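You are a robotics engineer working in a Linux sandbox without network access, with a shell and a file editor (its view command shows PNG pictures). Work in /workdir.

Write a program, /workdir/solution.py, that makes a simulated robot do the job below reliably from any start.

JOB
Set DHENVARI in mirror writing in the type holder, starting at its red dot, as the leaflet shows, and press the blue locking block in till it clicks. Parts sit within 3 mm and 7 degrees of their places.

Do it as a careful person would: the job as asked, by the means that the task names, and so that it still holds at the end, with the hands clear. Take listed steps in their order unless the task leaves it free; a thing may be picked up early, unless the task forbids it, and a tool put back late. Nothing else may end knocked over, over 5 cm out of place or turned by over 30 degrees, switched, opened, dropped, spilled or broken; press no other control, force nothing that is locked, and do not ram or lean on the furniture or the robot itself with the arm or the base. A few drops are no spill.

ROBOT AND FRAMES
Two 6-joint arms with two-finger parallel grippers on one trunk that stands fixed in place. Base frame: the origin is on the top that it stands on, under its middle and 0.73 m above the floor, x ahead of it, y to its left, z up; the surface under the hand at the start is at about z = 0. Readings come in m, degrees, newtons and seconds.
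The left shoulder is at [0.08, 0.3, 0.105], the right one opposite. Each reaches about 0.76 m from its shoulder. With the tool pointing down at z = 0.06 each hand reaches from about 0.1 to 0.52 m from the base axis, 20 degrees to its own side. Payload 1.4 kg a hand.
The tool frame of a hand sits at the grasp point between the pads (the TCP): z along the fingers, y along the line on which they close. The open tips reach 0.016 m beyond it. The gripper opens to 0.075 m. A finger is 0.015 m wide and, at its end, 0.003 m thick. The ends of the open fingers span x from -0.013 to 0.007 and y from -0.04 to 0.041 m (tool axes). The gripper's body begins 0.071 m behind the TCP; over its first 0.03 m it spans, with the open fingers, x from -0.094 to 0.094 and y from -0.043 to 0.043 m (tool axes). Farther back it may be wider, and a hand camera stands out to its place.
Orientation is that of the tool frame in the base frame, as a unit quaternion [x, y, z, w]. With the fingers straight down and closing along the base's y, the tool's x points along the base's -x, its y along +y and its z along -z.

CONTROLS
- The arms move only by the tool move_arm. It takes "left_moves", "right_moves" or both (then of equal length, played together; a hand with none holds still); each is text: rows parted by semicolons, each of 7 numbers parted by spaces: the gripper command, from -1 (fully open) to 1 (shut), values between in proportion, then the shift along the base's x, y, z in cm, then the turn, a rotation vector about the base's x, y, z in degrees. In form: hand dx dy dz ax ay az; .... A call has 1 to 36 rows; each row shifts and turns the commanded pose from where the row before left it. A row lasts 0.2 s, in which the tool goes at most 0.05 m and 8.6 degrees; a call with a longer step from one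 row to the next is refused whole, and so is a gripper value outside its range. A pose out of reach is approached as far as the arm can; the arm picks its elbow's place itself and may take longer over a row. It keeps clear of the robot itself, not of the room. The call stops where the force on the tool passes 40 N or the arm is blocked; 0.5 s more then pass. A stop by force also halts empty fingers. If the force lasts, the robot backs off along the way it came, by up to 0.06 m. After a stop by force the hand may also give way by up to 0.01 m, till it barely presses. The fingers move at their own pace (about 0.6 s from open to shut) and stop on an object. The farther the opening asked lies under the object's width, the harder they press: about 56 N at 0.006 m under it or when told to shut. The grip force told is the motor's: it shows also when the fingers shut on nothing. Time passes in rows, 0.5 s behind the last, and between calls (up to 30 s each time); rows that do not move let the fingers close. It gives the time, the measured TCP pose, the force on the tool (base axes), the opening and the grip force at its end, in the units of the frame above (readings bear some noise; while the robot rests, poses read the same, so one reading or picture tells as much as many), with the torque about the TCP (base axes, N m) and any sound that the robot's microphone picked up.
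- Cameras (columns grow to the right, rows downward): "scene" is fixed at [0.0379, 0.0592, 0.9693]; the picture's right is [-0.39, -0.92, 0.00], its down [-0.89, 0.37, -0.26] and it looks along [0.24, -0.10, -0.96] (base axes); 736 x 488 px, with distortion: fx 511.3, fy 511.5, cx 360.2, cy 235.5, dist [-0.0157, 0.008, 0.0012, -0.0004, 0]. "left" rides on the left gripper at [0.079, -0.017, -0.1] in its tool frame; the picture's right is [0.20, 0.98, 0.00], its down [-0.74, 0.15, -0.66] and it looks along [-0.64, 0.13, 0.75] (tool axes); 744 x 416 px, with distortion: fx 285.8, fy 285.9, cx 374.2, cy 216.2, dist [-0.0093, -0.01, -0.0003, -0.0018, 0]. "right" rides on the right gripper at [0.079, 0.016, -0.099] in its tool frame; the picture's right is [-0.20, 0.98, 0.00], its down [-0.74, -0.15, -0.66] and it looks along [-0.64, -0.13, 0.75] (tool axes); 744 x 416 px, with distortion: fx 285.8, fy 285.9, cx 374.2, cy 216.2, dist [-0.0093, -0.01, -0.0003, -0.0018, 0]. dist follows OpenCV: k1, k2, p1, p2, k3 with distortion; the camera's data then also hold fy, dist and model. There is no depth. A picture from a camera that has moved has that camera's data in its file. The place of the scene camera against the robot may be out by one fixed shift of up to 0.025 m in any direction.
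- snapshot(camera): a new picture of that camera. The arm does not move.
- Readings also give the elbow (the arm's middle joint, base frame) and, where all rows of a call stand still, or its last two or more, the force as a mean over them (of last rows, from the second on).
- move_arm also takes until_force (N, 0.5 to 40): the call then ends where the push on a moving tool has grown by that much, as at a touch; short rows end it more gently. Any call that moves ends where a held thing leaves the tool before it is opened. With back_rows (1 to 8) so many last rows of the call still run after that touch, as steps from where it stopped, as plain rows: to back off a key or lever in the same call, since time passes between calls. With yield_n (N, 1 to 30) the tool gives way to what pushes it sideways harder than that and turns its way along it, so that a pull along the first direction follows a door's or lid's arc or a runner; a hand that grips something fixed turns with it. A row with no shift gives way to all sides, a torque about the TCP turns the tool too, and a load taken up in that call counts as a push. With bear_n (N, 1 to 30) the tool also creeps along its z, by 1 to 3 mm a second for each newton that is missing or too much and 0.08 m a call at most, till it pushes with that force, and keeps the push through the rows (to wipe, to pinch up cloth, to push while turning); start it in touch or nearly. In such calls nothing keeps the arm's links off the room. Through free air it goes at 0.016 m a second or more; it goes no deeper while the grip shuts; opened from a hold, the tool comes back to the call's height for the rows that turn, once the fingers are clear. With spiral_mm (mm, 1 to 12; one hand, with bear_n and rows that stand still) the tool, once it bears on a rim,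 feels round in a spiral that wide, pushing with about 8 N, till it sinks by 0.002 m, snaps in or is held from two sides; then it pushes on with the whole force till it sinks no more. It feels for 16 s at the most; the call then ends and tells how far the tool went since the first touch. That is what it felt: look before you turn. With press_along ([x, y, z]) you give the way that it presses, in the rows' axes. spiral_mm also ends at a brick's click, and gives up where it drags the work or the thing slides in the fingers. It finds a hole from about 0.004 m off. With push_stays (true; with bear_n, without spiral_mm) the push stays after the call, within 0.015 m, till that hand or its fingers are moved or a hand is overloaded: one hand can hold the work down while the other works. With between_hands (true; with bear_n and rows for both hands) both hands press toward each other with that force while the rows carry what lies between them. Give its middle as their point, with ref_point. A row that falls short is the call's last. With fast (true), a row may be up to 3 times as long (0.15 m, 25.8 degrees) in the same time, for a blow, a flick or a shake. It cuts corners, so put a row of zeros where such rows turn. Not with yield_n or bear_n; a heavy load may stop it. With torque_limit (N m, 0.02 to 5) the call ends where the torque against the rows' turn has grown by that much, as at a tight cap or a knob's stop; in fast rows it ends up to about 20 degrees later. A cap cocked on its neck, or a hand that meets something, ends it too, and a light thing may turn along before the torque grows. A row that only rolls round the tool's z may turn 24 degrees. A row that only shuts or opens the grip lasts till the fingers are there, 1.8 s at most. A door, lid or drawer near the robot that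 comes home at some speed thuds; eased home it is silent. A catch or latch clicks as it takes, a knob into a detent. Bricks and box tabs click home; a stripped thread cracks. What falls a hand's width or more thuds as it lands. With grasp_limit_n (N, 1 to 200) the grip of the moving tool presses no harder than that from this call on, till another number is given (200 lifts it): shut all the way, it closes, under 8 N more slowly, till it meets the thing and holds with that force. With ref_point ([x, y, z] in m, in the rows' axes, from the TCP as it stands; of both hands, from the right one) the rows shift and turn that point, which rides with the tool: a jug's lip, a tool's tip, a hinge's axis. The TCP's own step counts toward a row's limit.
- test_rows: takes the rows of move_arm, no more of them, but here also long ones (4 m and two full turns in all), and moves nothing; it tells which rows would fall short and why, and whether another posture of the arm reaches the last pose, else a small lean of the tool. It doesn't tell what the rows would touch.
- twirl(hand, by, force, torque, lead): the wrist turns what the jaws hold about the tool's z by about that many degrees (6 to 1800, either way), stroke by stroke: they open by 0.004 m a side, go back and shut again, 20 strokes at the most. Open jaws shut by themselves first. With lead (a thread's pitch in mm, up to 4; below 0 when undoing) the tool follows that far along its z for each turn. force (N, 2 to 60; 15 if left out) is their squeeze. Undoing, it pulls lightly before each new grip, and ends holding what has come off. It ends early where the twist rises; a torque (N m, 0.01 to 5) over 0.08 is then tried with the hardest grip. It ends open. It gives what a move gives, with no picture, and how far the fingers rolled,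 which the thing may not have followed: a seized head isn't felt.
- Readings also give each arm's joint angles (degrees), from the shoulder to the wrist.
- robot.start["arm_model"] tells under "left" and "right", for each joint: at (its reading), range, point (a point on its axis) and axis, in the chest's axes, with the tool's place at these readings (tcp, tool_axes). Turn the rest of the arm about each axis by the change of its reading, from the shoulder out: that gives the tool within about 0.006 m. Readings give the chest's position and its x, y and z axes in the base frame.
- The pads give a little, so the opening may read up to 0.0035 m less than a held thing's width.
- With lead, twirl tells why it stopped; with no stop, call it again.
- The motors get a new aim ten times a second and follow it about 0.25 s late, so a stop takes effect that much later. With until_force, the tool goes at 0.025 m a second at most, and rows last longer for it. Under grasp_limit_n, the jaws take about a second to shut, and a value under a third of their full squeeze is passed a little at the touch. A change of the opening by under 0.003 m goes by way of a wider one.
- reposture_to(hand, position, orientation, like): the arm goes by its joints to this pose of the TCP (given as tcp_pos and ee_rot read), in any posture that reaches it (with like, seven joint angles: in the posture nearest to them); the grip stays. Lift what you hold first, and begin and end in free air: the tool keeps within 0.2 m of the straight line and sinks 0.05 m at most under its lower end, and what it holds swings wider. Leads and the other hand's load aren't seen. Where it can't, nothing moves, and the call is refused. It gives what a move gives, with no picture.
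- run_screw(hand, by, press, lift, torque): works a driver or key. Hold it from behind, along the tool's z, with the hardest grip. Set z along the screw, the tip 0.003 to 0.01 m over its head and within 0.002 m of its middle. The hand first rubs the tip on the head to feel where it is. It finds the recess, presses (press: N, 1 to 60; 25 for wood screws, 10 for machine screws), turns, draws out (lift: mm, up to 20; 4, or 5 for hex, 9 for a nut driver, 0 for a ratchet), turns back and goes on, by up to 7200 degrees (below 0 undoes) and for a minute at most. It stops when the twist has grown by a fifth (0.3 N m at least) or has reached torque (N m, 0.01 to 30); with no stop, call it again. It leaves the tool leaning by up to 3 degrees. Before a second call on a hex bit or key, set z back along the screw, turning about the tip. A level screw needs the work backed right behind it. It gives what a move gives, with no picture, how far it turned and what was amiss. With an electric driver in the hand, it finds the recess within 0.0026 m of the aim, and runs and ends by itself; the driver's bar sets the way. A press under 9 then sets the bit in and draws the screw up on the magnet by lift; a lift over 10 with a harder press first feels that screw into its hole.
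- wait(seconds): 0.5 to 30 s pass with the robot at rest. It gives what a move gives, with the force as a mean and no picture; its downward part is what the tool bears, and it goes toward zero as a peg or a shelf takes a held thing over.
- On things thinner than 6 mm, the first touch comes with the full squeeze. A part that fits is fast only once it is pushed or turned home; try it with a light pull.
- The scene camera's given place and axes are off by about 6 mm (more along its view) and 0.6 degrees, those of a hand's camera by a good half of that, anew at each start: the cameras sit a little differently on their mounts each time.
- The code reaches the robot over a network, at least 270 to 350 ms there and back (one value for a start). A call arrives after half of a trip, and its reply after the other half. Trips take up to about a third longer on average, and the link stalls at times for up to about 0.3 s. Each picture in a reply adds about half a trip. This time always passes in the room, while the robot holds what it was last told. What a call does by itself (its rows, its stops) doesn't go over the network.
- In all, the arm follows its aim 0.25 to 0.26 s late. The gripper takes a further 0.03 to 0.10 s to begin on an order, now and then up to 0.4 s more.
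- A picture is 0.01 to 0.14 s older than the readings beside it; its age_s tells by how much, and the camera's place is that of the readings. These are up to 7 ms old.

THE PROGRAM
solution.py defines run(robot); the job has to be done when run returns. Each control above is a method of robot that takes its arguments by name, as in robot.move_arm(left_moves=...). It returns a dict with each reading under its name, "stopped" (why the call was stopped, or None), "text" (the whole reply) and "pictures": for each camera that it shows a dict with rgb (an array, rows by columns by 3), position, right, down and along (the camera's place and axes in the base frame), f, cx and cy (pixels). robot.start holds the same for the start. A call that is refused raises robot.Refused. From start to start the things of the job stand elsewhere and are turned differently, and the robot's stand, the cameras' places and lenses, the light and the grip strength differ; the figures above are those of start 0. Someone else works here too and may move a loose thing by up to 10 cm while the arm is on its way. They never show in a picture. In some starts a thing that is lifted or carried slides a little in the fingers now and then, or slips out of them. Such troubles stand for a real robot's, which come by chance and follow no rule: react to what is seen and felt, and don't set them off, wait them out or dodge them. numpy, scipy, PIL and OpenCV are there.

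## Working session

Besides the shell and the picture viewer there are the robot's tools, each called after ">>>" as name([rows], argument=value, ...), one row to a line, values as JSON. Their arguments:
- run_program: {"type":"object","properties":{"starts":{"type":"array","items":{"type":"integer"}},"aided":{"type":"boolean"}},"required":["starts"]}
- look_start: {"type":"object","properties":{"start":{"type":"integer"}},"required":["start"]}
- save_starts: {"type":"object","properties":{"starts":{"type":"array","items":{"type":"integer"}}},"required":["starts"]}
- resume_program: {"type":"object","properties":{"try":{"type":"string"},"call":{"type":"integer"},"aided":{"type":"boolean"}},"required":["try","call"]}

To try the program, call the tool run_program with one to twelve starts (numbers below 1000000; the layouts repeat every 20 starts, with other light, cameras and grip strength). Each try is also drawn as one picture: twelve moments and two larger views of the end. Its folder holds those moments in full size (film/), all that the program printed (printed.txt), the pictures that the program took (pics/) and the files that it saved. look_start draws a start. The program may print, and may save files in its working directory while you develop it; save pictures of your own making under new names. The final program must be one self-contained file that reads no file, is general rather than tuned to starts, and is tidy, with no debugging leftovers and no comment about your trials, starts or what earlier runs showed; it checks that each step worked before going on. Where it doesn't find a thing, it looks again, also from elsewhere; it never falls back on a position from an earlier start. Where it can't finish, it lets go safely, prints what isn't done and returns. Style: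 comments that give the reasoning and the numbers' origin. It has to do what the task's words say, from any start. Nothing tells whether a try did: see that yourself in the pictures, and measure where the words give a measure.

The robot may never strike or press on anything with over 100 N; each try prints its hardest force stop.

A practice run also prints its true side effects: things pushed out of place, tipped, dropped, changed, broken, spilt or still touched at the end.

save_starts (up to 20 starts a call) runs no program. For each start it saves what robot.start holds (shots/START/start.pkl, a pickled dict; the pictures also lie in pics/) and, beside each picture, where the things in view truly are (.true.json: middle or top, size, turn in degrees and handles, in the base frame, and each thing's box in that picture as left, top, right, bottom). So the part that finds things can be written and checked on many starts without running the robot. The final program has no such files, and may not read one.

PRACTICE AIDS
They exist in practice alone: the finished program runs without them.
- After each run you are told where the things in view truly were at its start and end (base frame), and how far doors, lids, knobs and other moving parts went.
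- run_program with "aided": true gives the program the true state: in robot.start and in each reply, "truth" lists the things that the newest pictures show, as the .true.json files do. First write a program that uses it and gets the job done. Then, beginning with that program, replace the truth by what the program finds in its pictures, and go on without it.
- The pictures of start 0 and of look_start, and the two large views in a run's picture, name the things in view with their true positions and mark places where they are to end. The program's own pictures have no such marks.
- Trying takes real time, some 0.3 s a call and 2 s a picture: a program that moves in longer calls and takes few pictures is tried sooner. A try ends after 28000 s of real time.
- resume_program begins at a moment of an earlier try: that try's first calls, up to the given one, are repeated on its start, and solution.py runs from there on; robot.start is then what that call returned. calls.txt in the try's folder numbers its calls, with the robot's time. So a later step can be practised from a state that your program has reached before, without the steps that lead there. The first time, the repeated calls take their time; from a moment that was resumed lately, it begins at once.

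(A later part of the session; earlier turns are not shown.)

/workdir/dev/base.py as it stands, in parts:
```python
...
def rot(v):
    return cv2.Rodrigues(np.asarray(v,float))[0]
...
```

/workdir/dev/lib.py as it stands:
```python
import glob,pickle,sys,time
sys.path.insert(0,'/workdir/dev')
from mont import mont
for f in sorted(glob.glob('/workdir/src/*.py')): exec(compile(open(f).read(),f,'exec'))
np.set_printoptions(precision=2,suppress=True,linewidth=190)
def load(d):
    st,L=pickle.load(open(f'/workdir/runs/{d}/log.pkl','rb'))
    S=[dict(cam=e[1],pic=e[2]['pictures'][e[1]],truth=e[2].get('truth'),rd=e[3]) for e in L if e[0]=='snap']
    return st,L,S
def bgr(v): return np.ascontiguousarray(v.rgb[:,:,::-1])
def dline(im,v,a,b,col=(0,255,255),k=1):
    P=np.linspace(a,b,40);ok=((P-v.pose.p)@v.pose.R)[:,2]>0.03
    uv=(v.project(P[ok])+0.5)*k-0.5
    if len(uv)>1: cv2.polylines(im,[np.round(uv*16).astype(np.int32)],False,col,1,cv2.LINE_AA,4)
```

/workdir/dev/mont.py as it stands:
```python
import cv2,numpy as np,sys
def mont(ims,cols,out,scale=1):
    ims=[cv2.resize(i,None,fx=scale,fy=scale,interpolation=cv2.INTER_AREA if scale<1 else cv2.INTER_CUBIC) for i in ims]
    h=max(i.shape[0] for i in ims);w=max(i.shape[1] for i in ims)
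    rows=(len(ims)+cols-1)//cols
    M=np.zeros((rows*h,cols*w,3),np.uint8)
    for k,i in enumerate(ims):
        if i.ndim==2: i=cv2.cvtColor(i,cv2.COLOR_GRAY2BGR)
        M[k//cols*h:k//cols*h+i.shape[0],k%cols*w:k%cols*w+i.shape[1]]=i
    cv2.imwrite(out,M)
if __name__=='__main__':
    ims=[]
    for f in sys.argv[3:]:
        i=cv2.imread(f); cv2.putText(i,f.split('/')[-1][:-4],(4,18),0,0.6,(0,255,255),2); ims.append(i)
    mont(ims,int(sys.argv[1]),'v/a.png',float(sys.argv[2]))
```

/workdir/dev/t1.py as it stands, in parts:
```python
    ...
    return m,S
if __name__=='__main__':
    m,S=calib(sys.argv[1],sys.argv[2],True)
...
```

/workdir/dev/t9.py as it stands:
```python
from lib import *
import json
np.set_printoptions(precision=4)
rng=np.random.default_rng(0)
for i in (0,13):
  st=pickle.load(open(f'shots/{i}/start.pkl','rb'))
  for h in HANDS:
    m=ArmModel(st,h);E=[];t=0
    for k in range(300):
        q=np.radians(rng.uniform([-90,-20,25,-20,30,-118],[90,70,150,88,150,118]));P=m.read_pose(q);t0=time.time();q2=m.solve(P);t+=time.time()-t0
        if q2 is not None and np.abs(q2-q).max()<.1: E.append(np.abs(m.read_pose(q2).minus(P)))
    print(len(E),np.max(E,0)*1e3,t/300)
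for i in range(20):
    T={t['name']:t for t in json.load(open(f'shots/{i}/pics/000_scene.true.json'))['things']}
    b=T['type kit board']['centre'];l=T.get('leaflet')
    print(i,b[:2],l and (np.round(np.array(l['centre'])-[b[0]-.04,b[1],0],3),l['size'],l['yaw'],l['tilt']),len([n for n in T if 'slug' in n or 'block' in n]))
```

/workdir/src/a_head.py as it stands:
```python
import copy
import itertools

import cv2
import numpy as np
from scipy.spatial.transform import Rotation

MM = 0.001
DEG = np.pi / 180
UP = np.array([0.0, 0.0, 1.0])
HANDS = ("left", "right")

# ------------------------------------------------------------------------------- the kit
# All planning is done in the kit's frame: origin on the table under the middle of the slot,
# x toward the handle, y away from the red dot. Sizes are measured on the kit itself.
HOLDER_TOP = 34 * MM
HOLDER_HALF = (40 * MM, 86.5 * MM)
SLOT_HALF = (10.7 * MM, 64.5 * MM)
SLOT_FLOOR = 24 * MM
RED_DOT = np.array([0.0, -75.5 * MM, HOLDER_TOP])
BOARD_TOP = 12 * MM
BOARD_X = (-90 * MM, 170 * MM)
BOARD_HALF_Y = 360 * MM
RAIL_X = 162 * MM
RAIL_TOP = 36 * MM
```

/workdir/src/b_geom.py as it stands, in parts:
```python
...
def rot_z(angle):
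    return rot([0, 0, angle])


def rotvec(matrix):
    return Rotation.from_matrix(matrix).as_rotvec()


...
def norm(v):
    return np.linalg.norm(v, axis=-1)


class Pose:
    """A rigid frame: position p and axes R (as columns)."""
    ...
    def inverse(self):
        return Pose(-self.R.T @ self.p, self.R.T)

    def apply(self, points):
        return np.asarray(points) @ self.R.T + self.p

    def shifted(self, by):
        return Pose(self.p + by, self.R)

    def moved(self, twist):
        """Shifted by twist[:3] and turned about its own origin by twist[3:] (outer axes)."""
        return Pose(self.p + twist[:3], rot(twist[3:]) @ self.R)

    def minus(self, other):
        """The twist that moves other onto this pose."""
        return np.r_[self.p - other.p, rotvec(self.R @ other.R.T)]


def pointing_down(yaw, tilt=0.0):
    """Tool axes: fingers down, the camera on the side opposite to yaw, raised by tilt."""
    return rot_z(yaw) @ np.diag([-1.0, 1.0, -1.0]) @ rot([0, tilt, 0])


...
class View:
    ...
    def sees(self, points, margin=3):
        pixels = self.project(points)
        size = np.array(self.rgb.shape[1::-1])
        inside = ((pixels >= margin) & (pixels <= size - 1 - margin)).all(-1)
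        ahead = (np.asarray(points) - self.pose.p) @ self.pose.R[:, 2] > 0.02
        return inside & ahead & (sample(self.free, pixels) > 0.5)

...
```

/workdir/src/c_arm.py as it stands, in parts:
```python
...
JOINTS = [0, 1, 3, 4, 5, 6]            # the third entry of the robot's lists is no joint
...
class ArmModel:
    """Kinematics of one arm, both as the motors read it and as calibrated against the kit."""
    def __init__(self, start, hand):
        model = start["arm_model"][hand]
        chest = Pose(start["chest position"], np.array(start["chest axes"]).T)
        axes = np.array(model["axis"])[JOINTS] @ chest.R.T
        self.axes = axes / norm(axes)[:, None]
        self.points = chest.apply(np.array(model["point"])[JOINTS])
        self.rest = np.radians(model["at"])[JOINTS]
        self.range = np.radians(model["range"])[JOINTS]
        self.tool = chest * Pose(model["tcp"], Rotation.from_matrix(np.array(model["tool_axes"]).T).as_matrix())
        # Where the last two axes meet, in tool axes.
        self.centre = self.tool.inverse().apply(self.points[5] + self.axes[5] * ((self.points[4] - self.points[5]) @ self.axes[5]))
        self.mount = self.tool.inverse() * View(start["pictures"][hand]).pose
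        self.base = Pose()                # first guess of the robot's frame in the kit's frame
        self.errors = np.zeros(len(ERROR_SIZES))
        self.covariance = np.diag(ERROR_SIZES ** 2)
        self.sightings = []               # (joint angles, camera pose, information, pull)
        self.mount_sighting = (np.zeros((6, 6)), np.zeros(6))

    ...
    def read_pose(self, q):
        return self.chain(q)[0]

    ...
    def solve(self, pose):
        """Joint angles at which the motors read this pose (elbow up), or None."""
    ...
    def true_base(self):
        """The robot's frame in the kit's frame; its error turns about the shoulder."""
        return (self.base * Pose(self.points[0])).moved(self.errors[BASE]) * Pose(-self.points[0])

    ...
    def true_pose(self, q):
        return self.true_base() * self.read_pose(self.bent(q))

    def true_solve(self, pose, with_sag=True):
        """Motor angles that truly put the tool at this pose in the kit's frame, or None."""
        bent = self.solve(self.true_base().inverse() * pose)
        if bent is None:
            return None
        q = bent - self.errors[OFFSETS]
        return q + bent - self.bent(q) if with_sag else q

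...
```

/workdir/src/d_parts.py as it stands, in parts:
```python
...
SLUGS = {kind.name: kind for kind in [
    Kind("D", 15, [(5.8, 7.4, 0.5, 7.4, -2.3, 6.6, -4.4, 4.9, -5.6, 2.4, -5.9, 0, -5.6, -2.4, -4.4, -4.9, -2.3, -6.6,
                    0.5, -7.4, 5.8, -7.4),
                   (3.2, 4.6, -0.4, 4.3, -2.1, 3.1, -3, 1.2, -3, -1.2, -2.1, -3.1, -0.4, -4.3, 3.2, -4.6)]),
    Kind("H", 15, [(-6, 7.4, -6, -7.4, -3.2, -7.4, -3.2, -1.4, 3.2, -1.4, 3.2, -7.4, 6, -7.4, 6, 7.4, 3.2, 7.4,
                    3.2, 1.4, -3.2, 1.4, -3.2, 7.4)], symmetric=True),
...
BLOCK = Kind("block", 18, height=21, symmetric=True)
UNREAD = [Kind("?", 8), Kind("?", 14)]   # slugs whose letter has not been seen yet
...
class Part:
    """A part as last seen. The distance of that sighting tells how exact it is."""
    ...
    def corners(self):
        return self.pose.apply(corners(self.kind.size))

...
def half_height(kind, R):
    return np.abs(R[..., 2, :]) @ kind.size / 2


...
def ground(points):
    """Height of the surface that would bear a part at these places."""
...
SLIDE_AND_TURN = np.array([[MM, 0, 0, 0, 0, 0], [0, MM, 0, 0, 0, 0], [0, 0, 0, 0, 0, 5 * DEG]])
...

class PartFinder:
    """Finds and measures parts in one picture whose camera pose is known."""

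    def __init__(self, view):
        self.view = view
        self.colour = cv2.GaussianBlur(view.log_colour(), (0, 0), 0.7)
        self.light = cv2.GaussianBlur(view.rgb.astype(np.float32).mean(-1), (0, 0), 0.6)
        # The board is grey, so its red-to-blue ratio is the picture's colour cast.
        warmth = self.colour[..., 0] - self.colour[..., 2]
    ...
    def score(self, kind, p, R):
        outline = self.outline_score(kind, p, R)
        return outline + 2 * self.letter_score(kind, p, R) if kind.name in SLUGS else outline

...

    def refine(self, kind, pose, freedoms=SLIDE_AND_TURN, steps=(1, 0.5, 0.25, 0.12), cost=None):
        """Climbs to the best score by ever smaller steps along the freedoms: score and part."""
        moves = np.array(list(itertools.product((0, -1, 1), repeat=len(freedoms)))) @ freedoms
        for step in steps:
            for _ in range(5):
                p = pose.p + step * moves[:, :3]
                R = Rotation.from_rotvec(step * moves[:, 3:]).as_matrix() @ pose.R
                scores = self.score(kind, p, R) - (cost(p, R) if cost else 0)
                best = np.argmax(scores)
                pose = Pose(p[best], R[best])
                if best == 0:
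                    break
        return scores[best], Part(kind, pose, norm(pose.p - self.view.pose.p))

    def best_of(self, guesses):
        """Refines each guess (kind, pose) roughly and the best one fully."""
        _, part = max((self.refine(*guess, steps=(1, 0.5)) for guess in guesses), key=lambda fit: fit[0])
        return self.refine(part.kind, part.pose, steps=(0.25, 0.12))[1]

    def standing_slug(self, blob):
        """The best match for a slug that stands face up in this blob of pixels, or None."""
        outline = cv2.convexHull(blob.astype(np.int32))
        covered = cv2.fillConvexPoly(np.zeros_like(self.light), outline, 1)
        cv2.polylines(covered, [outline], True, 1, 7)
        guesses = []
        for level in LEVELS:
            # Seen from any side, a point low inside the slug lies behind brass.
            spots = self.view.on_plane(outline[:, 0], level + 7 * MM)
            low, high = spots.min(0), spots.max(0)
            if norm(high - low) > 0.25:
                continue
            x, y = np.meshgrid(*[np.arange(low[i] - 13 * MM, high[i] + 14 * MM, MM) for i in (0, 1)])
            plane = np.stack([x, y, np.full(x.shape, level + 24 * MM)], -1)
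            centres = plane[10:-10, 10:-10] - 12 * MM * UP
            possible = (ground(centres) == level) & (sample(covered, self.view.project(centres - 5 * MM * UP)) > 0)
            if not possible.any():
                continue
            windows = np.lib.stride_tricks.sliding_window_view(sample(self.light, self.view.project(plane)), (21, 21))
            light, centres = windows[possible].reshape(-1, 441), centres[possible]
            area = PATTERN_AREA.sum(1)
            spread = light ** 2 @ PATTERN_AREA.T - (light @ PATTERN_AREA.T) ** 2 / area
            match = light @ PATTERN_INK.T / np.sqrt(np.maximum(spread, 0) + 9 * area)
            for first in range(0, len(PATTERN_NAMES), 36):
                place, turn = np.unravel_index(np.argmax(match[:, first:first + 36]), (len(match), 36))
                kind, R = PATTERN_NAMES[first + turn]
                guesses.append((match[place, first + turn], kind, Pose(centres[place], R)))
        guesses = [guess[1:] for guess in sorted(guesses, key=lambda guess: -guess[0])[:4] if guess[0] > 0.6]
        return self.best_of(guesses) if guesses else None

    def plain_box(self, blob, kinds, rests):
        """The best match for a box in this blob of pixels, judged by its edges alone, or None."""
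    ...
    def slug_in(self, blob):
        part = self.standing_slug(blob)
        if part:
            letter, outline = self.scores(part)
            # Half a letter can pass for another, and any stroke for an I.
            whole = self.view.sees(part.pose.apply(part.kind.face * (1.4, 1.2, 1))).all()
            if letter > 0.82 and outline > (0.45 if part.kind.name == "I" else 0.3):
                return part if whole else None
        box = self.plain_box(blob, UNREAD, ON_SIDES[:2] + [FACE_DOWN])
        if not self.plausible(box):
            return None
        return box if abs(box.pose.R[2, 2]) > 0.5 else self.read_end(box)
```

```bash
cd /workdir; export OMP_NUM_THREADS=1 OPENBLAS_NUM_THREADS=1; python - <<'E'
s=open('src/c_arm.py').read()
s=s.replace('''        self.axes = axes / norm(axes)[:, None]
''','''        # The arms mirror each other; here every joint counts as the right arm's does.
        signs = np.sign(axes[range(6), [2, 1, 1, 1, 0, 2]]) * (1, 1, 1, 1, -1, -1)
        self.axes = axes * (signs / norm(axes))[:, None]
''').replace('''np.radians(model["at"])[JOINTS]''','''np.radians(model["at"])[JOINTS] * signs''').replace('''self.range = np.radians(model["range"])[JOINTS]''','''self.range = np.sort(np.radians(model["range"])[JOINTS] * signs[:, None])''')
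open('src/c_arm.py','w').write(s)

s=open('src/d_parts.py').read()
a=s.index("    def refine(self, kind");b=s.index("    def standing_slug")
s=s[:a]+s[b:]
s=s.replace("self.best_of(guesses)","best_fit([self], guesses)")
s=s.replace('''class PartFinder:''','''def refine(finders, kind, pose, freedoms=SLIDE_AND_TURN, steps=(1, 0.5, 0.25, 0.12), cost=None):
    """Climbs to the best score in these pictures by ever smaller steps: score and part."""
    moves = np.array(list(itertools.product((0, -1, 1), repeat=len(freedoms)))) @ freedoms
    for step in steps:
        for _ in range(5):
            p = pose.p + step * moves[:, :3]
            R = Rotation.from_rotvec(step * moves[:, 3:]).as_matrix() @ pose.R
            scores = sum(finder.score(kind, p, R) for finder in finders) - (cost(p, R) if cost else 0)
            best = np.argmax(scores)
            pose = Pose(p[best], R[best])
            if best == 0:
                break
    return scores[best], Part(kind, pose, min(norm(pose.p - finder.view.pose.p) for finder in finders))


def best_fit(finders, guesses):
    """Refines each guess (kind, pose) roughly and the best one fully."""
    _, part = max((refine(finders, *guess, steps=(1, 0.5)) for guess in guesses), key=lambda fit: fit[0])
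    return refine(finders, part.kind, part.pose, steps=(0.25, 0.12))[1]


class PartFinder:''')
a=s.index("            letter, outline = self.scores(part)\n            # Half");b=s.index("        box = self.plain_box(blob, UNREAD")
s=s[:a]+'''            letter, outline = self.scores(part)
            # Half a letter can pass for another, and any stroke for an I.
            stroke = part.kind.name == "I"
            whole = self.view.sees(part.pose.apply(part.kind.face * (2.5 if stroke else 1.15, 1.1, 1))).all()
            if letter > 0.82 and outline > (0.45 if stroke else 0.3 if letter < 0.93 else 0.1):
                return part if whole else None
'''+s[b:]
open('src/d_parts.py','w').write(s)
s=open('src/a_head.py').read().replace("import copy\n","import copy\nimport heapq\n");open('src/a_head.py','w').write(s)
E
cat > src/e_plan.py <<'E'


# ------------------------------------------------------------------------------- planning
FULLY_OPEN = 75 * MM
HOVER = 66 * MM                           # height of the lowest point in transit: 18 mm over the set type
PAD = np.array([-1.5, 0, 9]) * MM         # middle of the pads' gripping end, in tool axes
SHALLOW_TIPS = HOLDER_TOP - SLOT_FLOOR + 3 * MM   # tips this high on a part stay clear of the holder
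STEEPEST = 42 * DEG                       # beyond this tilt the gripper's body would meet the table
TYPE_AXES = rot_z(-90 * DEG)              # letters stand up toward the handle
SPOTS = np.array([(x, y * 0.05, 0) for x in (-0.125, -0.065, -0.02, 0.025, 0.07) for y in range(-6, 7)])


def gripper_points():
    """Points on the shut gripper (tool axes), the side each opens to, and the room each needs."""
    rows = []
    for z in np.array([16, 12, 8, 4, 0, -5, -11, -18, -26, -35, -44, -54, -66]) * MM:
        x0, x1, thick = (np.interp(-z, -FINGER_SECTIONS[:, 0], FINGER_SECTIONS[:, i]) for i in (1, 2, 3))
        count = min(int((x1 - x0) / (4.5 * MM)) + 2, 7)
        rows += [(x, side * y, z, side, max(-z, 0) / 15)
                 for x in np.linspace(x0, x1, count) for y in (0, thick) for side in (-1, 1)]
    across = np.linspace(-46, 46, 7) * MM
    rows += [(x * MM, y, -68 * MM, 0, 4 * MM) for x in (-94, -75, -55, -30, 5) for y in across]
    rows += [(x * MM, y, z * MM, 0, 4 * MM) for x, z in ((94, -85), (62, -80), (100, -110), (-94, -105), (-90, -170))
             for y in across]
    rows = np.array(rows)
    return rows[:, :3], rows[:, 3:4] * (0, 0.5, 0), rows[:, 4]


GRIPPER_POINTS, GRIPPER_SIDES, GRIPPER_ROOM = gripper_points()


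def lowest_point(R, held=None):
    """Height of the lowest point of the gripper and its load over the TCP."""
    points = GRIPPER_POINTS if held is None else np.vstack([GRIPPER_POINTS, held.corners()])
    return (points @ R[2]).min()


def hovering(tool, held=None):
    return Pose((*tool.p[:2], HOVER - lowest_point(tool.R, held)), tool.R)


class Room:
    """Boxes that the gripper must keep out of; their sizes include the room to be left."""

    def __init__(self, robot_frame, parts):
        def upright(x, y, top, room):
            return Pose((np.mean(x), np.mean(y), 0)), np.array([np.ptp(x), np.ptp(y), 2 * top]) / 2 + room

        boxes = [upright((-1, 1), (-1, 1), 0, 1 * MM),
                 upright(BOARD_X, (-BOARD_HALF_Y, BOARD_HALF_Y), BOARD_TOP, 1.4 * MM),
                 upright((-HOLDER_HALF[0], HOLDER_HALF[0]), (-HOLDER_HALF[1], HOLDER_HALF[1]), HOLDER_TOP, 1.4 * MM),
                 upright((0.04, 0.132), (-0.011, 0.011), HOLDER_TOP, 2 * MM),
                 upright((RAIL_X, BOARD_X[1]), (-BOARD_HALF_Y, BOARD_HALF_Y), RAIL_TOP, 2 * MM),
                 # The leaflet leans back by 27 degrees from behind the rail; cloths lie beside it.
                 (Pose((BOARD_X[1], 0, 0), rot([0, 25 * DEG, 0])) * Pose((0.5, 0, 0)), (0.5, 1, 1))]
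        # The scene camera's mast and the arms' own feet.
        boxes += [(robot_frame * Pose(place), (half, half, 0.3))
                  for place, half in (((0.015, 0, 0), 0.052), ((0.05, 0.3, 0), 0.065), ((0.05, -0.3, 0), 0.065))]
        boxes += [(part.pose, part.kind.size / 2 + 2.5 * MM) for part in parts]
        self.parts = list(parts)
        self.centres = np.array([pose.p for pose, _ in boxes])
        self.axes = np.array([pose.R for pose, _ in boxes])
        self.halves = np.array([half for _, half in boxes])

    def distances(self, points):
        """Each point's distance from the nearest box (negative inside one)."""
        beyond = np.abs((points - self.centres[:, None]) @ self.axes) - self.halves[:, None]
        return (norm(np.maximum(beyond, 0)) + np.minimum(beyond.max(-1), 0)).min(0)

    def clearance(self, tool, jaws):
        return (self.distances(tool.apply(GRIPPER_POINTS + jaws * GRIPPER_SIDES)) - GRIPPER_ROOM).min()

    def free_spots(self):
        """Level places to put a part down on, well apart from the other parts."""
        spots = SPOTS + ground(SPOTS)[:, None] * UP
        ring = np.array([rot_z(step * 45 * DEG)[:, 0] for step in range(8)]) * 22 * MM
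        level = (ground(spots[:, None] + ring) == spots[:, 2:]).all(1) & (spots[:, 2] <= BOARD_TOP)
        return [spot for spot in spots[level] if all(norm((part.pose.p - spot)[:2]) > 45 * MM for part in self.parts)]


class Grasp:
    """One way for an arm to hold a part that rests at pose, with the jaws along one of its axes."""

    def __init__(self, arm, kind, pose, axis, side, tilt):
        closing = side * pose.R[:, axis]
        R = pointing_down(np.arctan2(-closing[0], closing[1]), tilt)
        foot, lowest = pose.p[2] - half_height(kind, pose.R), (GRIPPER_POINTS[:16] @ R[2]).min()
        p = pose.p - R @ PAD
        self.for_slot = axis == 1 and pose.R[2, 2] > 0.9 and abs(tilt) < 35 * DEG
        if self.for_slot:
            # No finger may stand out beyond the side (+x) that is to meet the slug before it.
            p[2] = foot + SHALLOW_TIPS - lowest
            fingers = GRIPPER_POINTS @ R.T + p - pose.p
            overhang = (fingers[fingers[:, 2] < foot + 25 * MM - pose.p[2]] @ pose.R[:, 0]).max() - kind.size[0] / 2
            p -= max(overhang + 1.5 * MM, 0) * pose.R[:, 0]
        else:
            p[2] = max(p[2], foot + 2.5 * MM - lowest)
        self.arm, self.tool, self.tilt, self.width = arm, Pose(p, R), tilt, kind.size[axis]
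        self.held = Part(kind, self.tool.inverse() * pose)
        self.choice = (axis, side, tilt)
        self.jaws = self.width + 14 * MM

    def trouble(self, room, tool, spare):
        """How awkward it is to have the part at this tool pose, or None if it cannot be done."""
        margin = self.arm.margin(tool)
        if margin < spare or self.arm.margin(hovering(tool, self.held)) < spare:
            return None
        for play, cost in ((14 * MM, 0), (8 * MM, 3)):
            if room.clearance(tool, self.width + play) > 0:
                return cost + max(1 - margin / (12 * DEG), 0), self.width + play
        return None

    def reaches_slot(self, place):
        tool = Pose(place, TYPE_AXES) * self.held.pose.inverse()
        # Seating a part takes the arm up to 15 mm to either side of its place.
        poses = [hovering(tool, self.held)] + [tool.shifted((12 * MM, y, 0)) for y in (-15 * MM, 15 * MM)]
        return self.for_slot and all(self.arm.margin(pose) > 6 * DEG for pose in poses)


def put_pose(held, spot, yaw, tilt):
    """The tool's pose that has the held part on the spot."""
    R = pointing_down(yaw, tilt)
    return Pose(spot + half_height(held.kind, R @ held.pose.R) * UP - R @ held.pose.p, R)


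def plan_move(arms, room, part, place):
    """The first move on the best way to get a part into the slot at place (None: just face up).

    A hand rolls only 236 degrees, and each arm reaches only some of the slot, so a part may
    have to be put down and taken anew. A lying part is stood up by taking it with the hand
    tilted one way and putting it down tilted the other. Returns the grasp and the (spot, yaw,
    tilt) to put the part down with, that being None for the slot; or None if there is no way."""
    queue, order, done = [], itertools.count(), set()
    kind, spots = part.kind, room.free_spots()

    def push(cost, step, *arguments):
        heapq.heappush(queue, (cost, next(order), step, arguments))

    def rest(cost, pose, first):
        if place is None and pose.R[2, 2] > 0.9:
            return first
        for arm, axis, side, tilt in itertools.product(arms, range(3), (1, -1), (0, 14, -14, 27, -27, 41, -41)):
            if abs(pose.R[2, axis]) < 0.5:
                push(cost + abs(tilt) / 14, take, pose, (arm, axis, side, tilt * DEG), first)

    def take(cost, pose, choice, first):
        arm, axis, side, tilt = choice
        key = (arm.hand, axis, side, tilt, *np.round(pose.R[2]))
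        if key in done:
            return None
        grasp = Grasp(arm, kind, pose, axis, side, tilt)
        trouble = grasp.trouble(room, grasp.tool, (8 if first else 4) * DEG)
        if trouble:
            done.add(key)
            cost, grasp.jaws = cost + trouble[0], trouble[1]
            if place is not None and grasp.reaches_slot(place):
                push(cost, lambda _: first or (grasp, None))
            # Every further move is one more chance to drop the part, so it counts the most.
            tilts = [tilt] + ([tilt - np.sign(tilt) * 90 * DEG] if abs(tilt) > 35 * DEG else [])
            for spot, step, new_tilt in itertools.product(spots, range(12), tilts):
                way = norm(spot - pose.p) + norm(spot[:2] - (-0.05, 0))
                push(cost + 10 + 3 * way, put, grasp, (spot, step * 30 * DEG, new_tilt), first)

    def put(cost, grasp, goal, first):
        spot, yaw, tilt = goal
        pose = put_pose(grasp.held, spot, yaw, tilt) * grasp.held.pose
        key = (*spot, *np.round(pose.R.ravel(), 1))
        # A part let go a few degrees short of upright drops onto its foot.
        goal = (spot, yaw, np.clip(tilt, -STEEPEST, STEEPEST))
        trouble = key not in done and grasp.trouble(room, put_pose(grasp.held, *goal), 8 * DEG)
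        if trouble:
            done.add(key)
            push(cost + trouble[0], rest, pose, first or (grasp, goal))

    for turn in range(1 + kind.symmetric):
        push(0, rest, part.pose * Pose(R=rot_z(turn * np.pi)), None)
    while queue and queue[0][0] < 70:
        cost, _, step, arguments = heapq.heappop(queue)
        result = step(cost, *arguments)
        if result:
            return result
    return None
E
cat > src/f_move.py <<'E'


# ------------------------------------------------------------------------------- moving
class Setback(Exception):
    """A step did not turn out as it should; the part is looked for and tried again."""


# The joints' friction holds the arm up to 0.7 degrees short of its aim. A dying shake about
# the aim (degrees, times a weight for each joint) leaves it within about 0.5 mm instead.
SHAKE = np.outer([1.6, -1.4, 1.2, -1.0, 0.8, -0.6, 0.4, 0], [0.5, 1, -1, 0.8, 0.7, 0.7]) * DEG


class Arm:
    """One arm: keeps track of what it was told, moves it and tells where it truly is."""

    def __init__(self, robot, hand):
        self.robot, self.hand = robot, hand
        self.model = ArmModel(robot.start, hand)
        self.touch_up = Pose()       # what the latest picture adds to the calibrated model
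        self.jaws = FULLY_OPEN       # the opening asked for
        self.held = None             # the part between the fingers, in tool axes
        self.droop = np.zeros(6)     # how far from its aim the arm comes to rest
        self.read(robot.start)
        self.aim = self.q

    def read(self, reply):
        turn = Rotation.from_quat(reply[self.hand + "_ee_rot"]).as_matrix()
        self.q = self.model.solve(Pose(reply[self.hand + "_tcp_pos"], turn))
        self.opening = reply[self.hand + "_opening"]

    def pose(self):
        return self.touch_up * self.model.true_pose(self.q)

    def aimed_pose(self):
        return self.touch_up * self.model.true_pose(self.aim + self.droop)

    def margin(self, pose):
        return self.model.margin(self.model.true_solve(pose, with_sag=False))

    def joints(self, pose):
        q = self.model.true_solve(self.touch_up.inverse() * pose)
        if self.model.margin(q) < -1 * DEG:
            raise Setback(f"the {self.hand} arm cannot reach a pose")
        return q - self.droop

    def line(self, *legs):
        """Joint angles along straight legs, each given as (tool pose, rows)."""
        path, start = [], self.aimed_pose()
        for end, rows in legs:
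            twist = end.minus(start)
            rows = max(rows, int(norm(twist[:3]) / 0.025 + 1), int(norm(twist[3:]) / (5 * DEG) + 1))
            path += [self.joints(start.moved(twist * (row + 1) / rows)) for row in range(rows)]
            start = end
        return path

    def play(self, path, settle=0.0, **options):
        """Moves through the joint angles, a row each, then shakes with that strength; gives the reply."""
        path = list(path) + (list(path[-1] + settle * SHAKE) if settle else [])
        low, high = self.model.range.T   # an aim beyond a stop would be cut short unnoticed
        path = [np.clip(q, low + 0.2 * DEG, high - 0.2 * DEG) for q in path]
        for first in range(0, len(path), 36):
            poses = [self.model.read_pose(q) for q in [self.aim] + path[first:first + 36]]
            steps = np.array([after.minus(before) for before, after in zip(poses, poses[1:])])
            if norm(steps[:, :3]).max() > 0.048 or norm(steps[:, 3:]).max() > 8.4 * DEG:
                options["fast"] = True
            rows = np.c_[np.full(len(steps), 1 - 2 * self.jaws / FULLY_OPEN), steps[:, :3] * 100, steps[:, 3:] / DEG]
            text = ";".join(" ".join(f"{value:.4f}" for value in row) for row in rows)
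            reply = self.robot.move_arm(**{self.hand + "_moves": text}, **options)
            self.read(reply)
            self.aim = path[first:first + 36][-1]
            log("play", self.hand, len(rows), "t", reply["clock"], "tcp", self.pose().p * 1e3, "off", self.pose().minus(self.aimed_pose()) / np.r_[[MM] * 3, [DEG] * 3], "F", reply[self.hand + "_wrist_force"], "op", self.opening, reply["stopped"] or "", reply.get("sound", ""))
            if reply["stopped"]:
                self.aim = self.q - self.droop
                raise Setback(f"the {self.hand} arm was stopped: {reply['stopped']}")
        if settle >= 1:
            self.droop += 0.6 * (self.q - self.aim - self.droop)
        return reply

    def move(self, *legs, **options):
        return self.play(self.line(*legs), **options)

    def set_jaws(self, opening):
        self.jaws = min(opening, FULLY_OPEN)
        return self.play([self.aim])

    def rising(self):
        """The way straight up to the height of transit."""
        here = self.aimed_pose()
        over = hovering(here, self.held)
        rise = over.p[2] - here.p[2]
        return self.line((here.shifted(0.2 * rise * UP), 1), (over, 2), (over, 1)) if rise > 4 * MM else []

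    def travel(self, goal, room, settle=1.0):
        """Rises, then goes to a pose at or over the height of transit on the freest of a few arcs."""
        path = self.rising()
        start, end = path[-1] if path else self.aim, self.joints(goal)
        twist = self.model.read_pose(end).minus(self.model.read_pose(start))
        # Up to 60 mm or 18 degrees a row, with a gentle start and end.
        rows = int(1.5 * max(norm(twist[:3]) / 0.055, np.abs(end - start).sum() / (22 * DEG))) + 2
        foot = self.model.true_base().apply(self.model.points[0])
        ways = []
        for inward in (0, 0.04, -0.04, 0.08, 0.13):
            poses = []
            for share in (1 - np.cos(np.linspace(0, np.pi, rows + 1)[1:-1])) / 2:
                pose = self.touch_up * self.model.true_pose(start + share * (end - start) + self.droop)
                toward = (foot - pose.p) * (1, 1, 0)
                pose.p += inward * np.sin(np.pi * share) * toward / norm(toward)
                pose.p[2] = max(pose.p[2], hovering(pose, self.held).p[2])
                poses.append(pose)
            if min(self.margin(pose) for pose in poses) > 0.5 * DEG:
                free = min(room.clearance(pose, self.jaws) for pose in poses)
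                ways.append((min(free, 12 * MM) - 0.02 * abs(inward), poses))
                if free >= 12 * MM:
                    break
        free, poses = max(ways, key=lambda way: way[0], default=(-1, None))
        if free < -4 * MM:
            raise Setback(f"the {self.hand} arm has no free way")
        self.play(path + [self.joints(pose) for pose in poses] + [end], settle)
E
cat > dev/t10.py <<'E'
from lib import *
import json
def log(*a): pass
class R0:
    def __init__(s,st): s.start=st
def truth_parts(i):
    T={}
    for c in('scene','left','right'):
        for t in json.load(open(f'/workdir/shots/{i}/pics/000_{c}.true.json'))['things']: T[t['name']]=t
    b=T['type kit board']['centre'];org=np.array([b[0]-.04,b[1],0]);P={}
    for n,t in T.items():
        if 'slug' in n or 'block' in n:
            k=BLOCK if 'block' in n else SLUGS[n[7].upper()];h=t['foot_top_z'][1]-t['foot_top_z'][0];c=np.array(t['centre'])-org
            if not t['tilt']: R=rot_z(t['yaw']*DEG)
            elif abs(h-.02)<.0011: R=rot_z(t['yaw']*DEG)@rot([np.pi/2,0,0])
            else: R=rot_z(t['yaw']*DEG+np.pi/2)@rot([np.pi/2,0,0])@rot_z(np.pi/2)
            if t['tilt'] and R[0,2]>0: R=rot_z(np.pi)@R
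            c[2]=ground(c)+half_height(k,R);P[k.name]=Part(k,Pose(c,R))
    return org,P
if __name__=='__main__':
  for i in range(20):
    st=pickle.load(open(f'shots/{i}/start.pkl','rb'));org,P=truth_parts(i)
    arms=[Arm(R0(st),h) for h in HANDS]
    for a in arms: a.model.base=Pose(-org)
    y=-SLOT_HALF[1];out=[];t0=time.time();n=0
    for name in list('DHENVARI')+['block']:
        k=BLOCK if name=='block' else SLUGS[name];place=np.array([0,y+k.size[0]/2,SLOT_FLOOR+k.size[2]/2]);y+=k.size[0]
        if name not in P: continue
        s=name[0]+('' if P[name].upright() else '~')+':'
        for it in range(6):
            r=plan_move(arms,Room(Pose(-org),[p for m,p in P.items() if m!=name]),P[name],place)
            if r is None: s+='FAIL';break
            g,goal=r;s+='%s%d%s'%(g.arm.hand[0],round(g.tilt/DEG),'n' if g.jaws<g.width+.01 else '');n+=1
            if goal is None: P[name]=Part(k,Pose(place,TYPE_AXES));break
            tilt=goal[2] if abs(goal[2]-g.tilt)<.1 else g.tilt-np.sign(g.tilt)*np.pi/2
            if tilt!=goal[2] and abs(tilt-goal[2])>.01: s+='^'
            P[name]=Part(k,put_pose(g.held,goal[0],goal[1],tilt)*g.held.pose);s+=','
        out.append(s)
    print(i,n,' '.join(out),'%.0fs'%(time.time()-t0))
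E
python dev/t9.py | head -4; python dev/t10.py
```

```text
0 11 D:l-14 H:l-14 E~:l14,l41^,l0 N:r0 V:l0 A:l-14 R:r-14 I:l-14 b:r-14 15s
1 12 D:l-14 H:l-14 E:l0 N~:l0,r41^,r0 V:r-14 A:l-14 R:r0,l0 I:l0 b:r-14 27s
2 13 D~:l14n,l41^,l0 H:l0 E:l0 N:l-14 V:r0,l0 A:l0,l0 R:l14 I:l0 b:l-27 17s
3 11 D:r-27n H:l-14 E:l0 N:l0 V:l0 A:l0 R:r0,l0 I:r-27 b~:l41^,l0 13s
4 10 D:l0,l0 H:l0 E:FAIL N:l0 V:r0,l0 A:l0 R:r-27 I:l0 b:r-27 2s
5 10 D:l0 H:l0 E:l0 N:l-27 V:l27 A:l0 R:l-14 I:l0 b:r0,l0 2s
6 14 D:l0,r0 H~:l41^,r0 E:l0 N:r-14 V:l0 A:l0 R:r0,l0 I~:r0,r41^,l0 b:r-14 48s
7 10 D:l0 H:l0 E:l0 N:r-14 V:l0 A:l-14 R:r0,l0 I:l0 b:l-14 1s
8 8 D:l0 E:l0 N:l-27 V:r-27 A:l0 R:r-27 I:l0 b:l-27 2s
9 10 D:l-14 H:l-14 E:l-14 N:l0 V:r-14,r0 A:l0 R:r-14 I:l0 b:r-14 1s
10 13 D:l0,r0 H:r-27 E:r0,r0 N:l0 V:r0 A:l0,l0 R~:l-41^,l0 I:l0 b:r-14 8s
11 10 D:r0 H:l-14 E:r-27 N:r0 V:r0 A:l0,l0 R:r-14 I:l0 b:r-14 2s
12 9 D:l-14,l0 H:FAIL E:l0 N:l0 V:r-14 A:l0 R:l14 I:l0 b:r-27 1s
13 10 D:r0 H:l-14 E:r0 N:r0 V:l0 A:l0,l0 R:r0 I:l0 b:r0 1s
14 11 D:l0,r0 H:l-14 E:r0,r0 N:r0 V:r0 A:r0 R:r-14 I:l0 b:r-14 2s
15 11 D:l-14 H:l-14 E:l-14 N:r0 V:r0 A:l0,r0 R:r0,r0 I:l0 b:r-14 2s
16 13 D:l0 H:l-14 E~:r-41^,r-14 N:r-14 V:r14,l0 A:l0 R:l-14 I:l-14 b~:r14,r-41^,l0 37s
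17 16 D:l0,r0 H~:l0,l41^,r0 E~:l14,l41^,l0 N:l0 V:r0,r0 A:l0,l0 R:r-14 I:l0 b:r-14 41s
18 13 D:l0 H:l0 E:l0,l0 N:l0 V:r0,l0 A:l0,l0 R:r0,l0 I:l0 b:r-14 3s
19 10 D:l0 H:l0 E:l-27,l0 N:l-27 V:l0 A:l0 R:l14 I:l0 b:l-27 1sTraceback (most recent call last):
  File "/workdir/dev/t9.py", line 12, in <module>
    print(len(E),np.max(E,0)*1e3,t/300)
                 ~~~~~~^^^^^
    return _wrapreduction(a, np.maximum, 'max', axis, None, out,
                          keepdims=keepdims, initial=initial, where=where)
    return ufunc.reduce(obj, axis, dtype, out, **passkwargs)
           ~~~~~~~~~~~~^^^^^^^^^^^^^^^^^^^^^^^^^^^^^^^^^^^^^
ValueError: zero-size array to reduction operation maximum which has no identity
```

```bash
cd /workdir; export OMP_NUM_THREADS=1 OPENBLAS_NUM_THREADS=1; cat > dev/t11.py <<'E'
from t10 import *
for i,name in((4,'E'),(12,'H')):
    st=pickle.load(open(f'shots/{i}/start.pkl','rb'));org,P=truth_parts(i)
    arms=[Arm(R0(st),h) for h in HANDS]
    for a in arms: a.model.base=Pose(-org)
    p=P[name];print(i,name,org,p.pose.p*1e3,np.degrees(rotvec(p.pose.R)),p.corners()[:,0].max()*1e3,{m:round(norm(q.pose.p-p.pose.p)*1e3) for m,q in P.items()})
    room=Room(Pose(-org),[q for m,q in P.items() if m!=name])
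    for arm,axis,side,tilt in itertools.product(arms,(0,1),(1,-1),(0,14,-14,27,-27,41,-41)):
        g=Grasp(arm,p.kind,p.pose,axis,side,tilt*DEG);m=arm.margin(g.tool)
        if m>0:
            pts=g.tool.apply(GRIPPER_POINTS+(g.width+.008)*GRIPPER_SIDES);d=room.distances(pts)-GRIPPER_ROOM;k=d.argmin()
            print(arm.hand,axis,side,tilt,'%.0f %.0f'%(m/DEG,arm.margin(hovering(g.tool,g.held))/DEG),'%.1f'%(d[k]*1e3),GRIPPER_POINTS[k]*1e3,pts[k]*1e3)
E
python dev/t11.py
```

```text
4 E [0.3 0.1 0. ] [ 155. -136.   24.] [  -0.   -0. -176.] 162.18173106413008 {'D': 349, 'H': 307, 'E': 0, 'N': 336, 'V': 294, 'A': 364, 'R': 164, 'I': 245, 'block': 65, 'O': 108, 'S': 171}
left 0 -1 -14 4 -inf -6.0 [-10.25   0.     4.  ] [ 165.98 -142.53   30.97]
left 0 -1 -27 33 20 -5.9 [-5.  0. 16.] [ 165.91 -141.55   19.35]
left 0 -1 -41 53 42 -9.9 [ 94.  46. -85.] [191.56   0.63  32.29]
left 1 -1 -27 32 18 -5.7 [-5. -2. 16.] [ 165.67 -151.29   28.63]
left 1 -1 -41 55 44 -3.3 [-5. -2. 16.] [ 163.33 -151.46   21.01]
right 0 1 0 1 -inf -5.9 [5.25 0.   4.  ] [ 165.95 -142.     29.  ]
right 0 1 -14 19 5 -6.0 [5.25 0.   4.  ] [ 166.02 -143.01   27.22]
right 0 1 -27 31 19 -12.9 [ 94. -46. -85.] [ 209.8  -260.25   64.4 ]
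right 0 1 -41 43 32 -26.8 [ 94. -46. -85.] [ 210.22 -266.21   32.29]
right 0 -1 0 3 3 -6.0 [-8.5  0.   8. ] [ 165.96 -142.25   25.  ]
right 0 -1 14 7 7 -6.6 [-94.  46. -68.] [ 208.45 -240.91   76.33]
right 0 -1 27 10 10 -18.0 [-94.  46. -68.] [ 209.08 -249.88   50.61]
right 0 -1 41 11 11 -30.5 [-94.  46. -68.] [ 209.28 -252.83   21.43]
right 1 -1 -14 24 9 -5.2 [-94. -46. -68.] [ 231.91 -176.73  129.97]
right 1 -1 -27 45 34 -5.7 [-5. -2. 16.] [ 165.67 -151.29   28.63]
right 1 -1 -41 65 58 -3.3 [-5. -2. 16.] [ 163.33 -151.46   21.01]
12 H [0.3 0.1 0. ] [149. 259.  24.] [  0.   0. 137.] 161.3051363627687 {'D': 401, 'H': 0, 'E': 242, 'N': 322, 'V': 509, 'A': 138, 'R': 362, 'I': 64, 'block': 424, 'O': 462, 'S': 441}
left 0 1 0 21 9 -29.9 [-94. -46. -68.] [245.73 295.28 101.  ]
left 0 1 14 2 -12 -50.2 [-94. -46. -68.] [256.56 306.89  76.33]
left 0 1 -14 38 26 -8.2 [-94. -46. -68.] [231.15 279.65 121.09]
left 0 1 -27 53 41 -4.8 [-10.25  -5.     4.  ] [164.84 251.79  32.43]
left 0 1 -41 56 58 -3.8 [-5. -2. 16.] [163.81 255.08  21.01]
left 1 1 27 3 3 -5.9 [-3.25 -3.   12.  ] [165.89 266.49  29.36]
left 1 1 41 6 6 -5.8 [ 3. -2. 16.] [165.75 265.25  21.67]
left 1 -1 0 20 8 -28.6 [-94.  46. -68.] [248.02 229.56 109.  ]
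left 1 -1 14 6 -7 -49.4 [-94.  46. -68.] [259.68 218.69  84.97]
left 1 -1 -14 33 21 -6.8 [-94.  46. -68.] [233.68 242.94 129.97]
left 1 -1 -27 44 32 -5.8 [-5.  2. 16.] [166.19 264.85  28.63]
left 1 -1 -41 52 46 -5.2 [-5.  2. 16.] [165.2  265.77  21.01]
```

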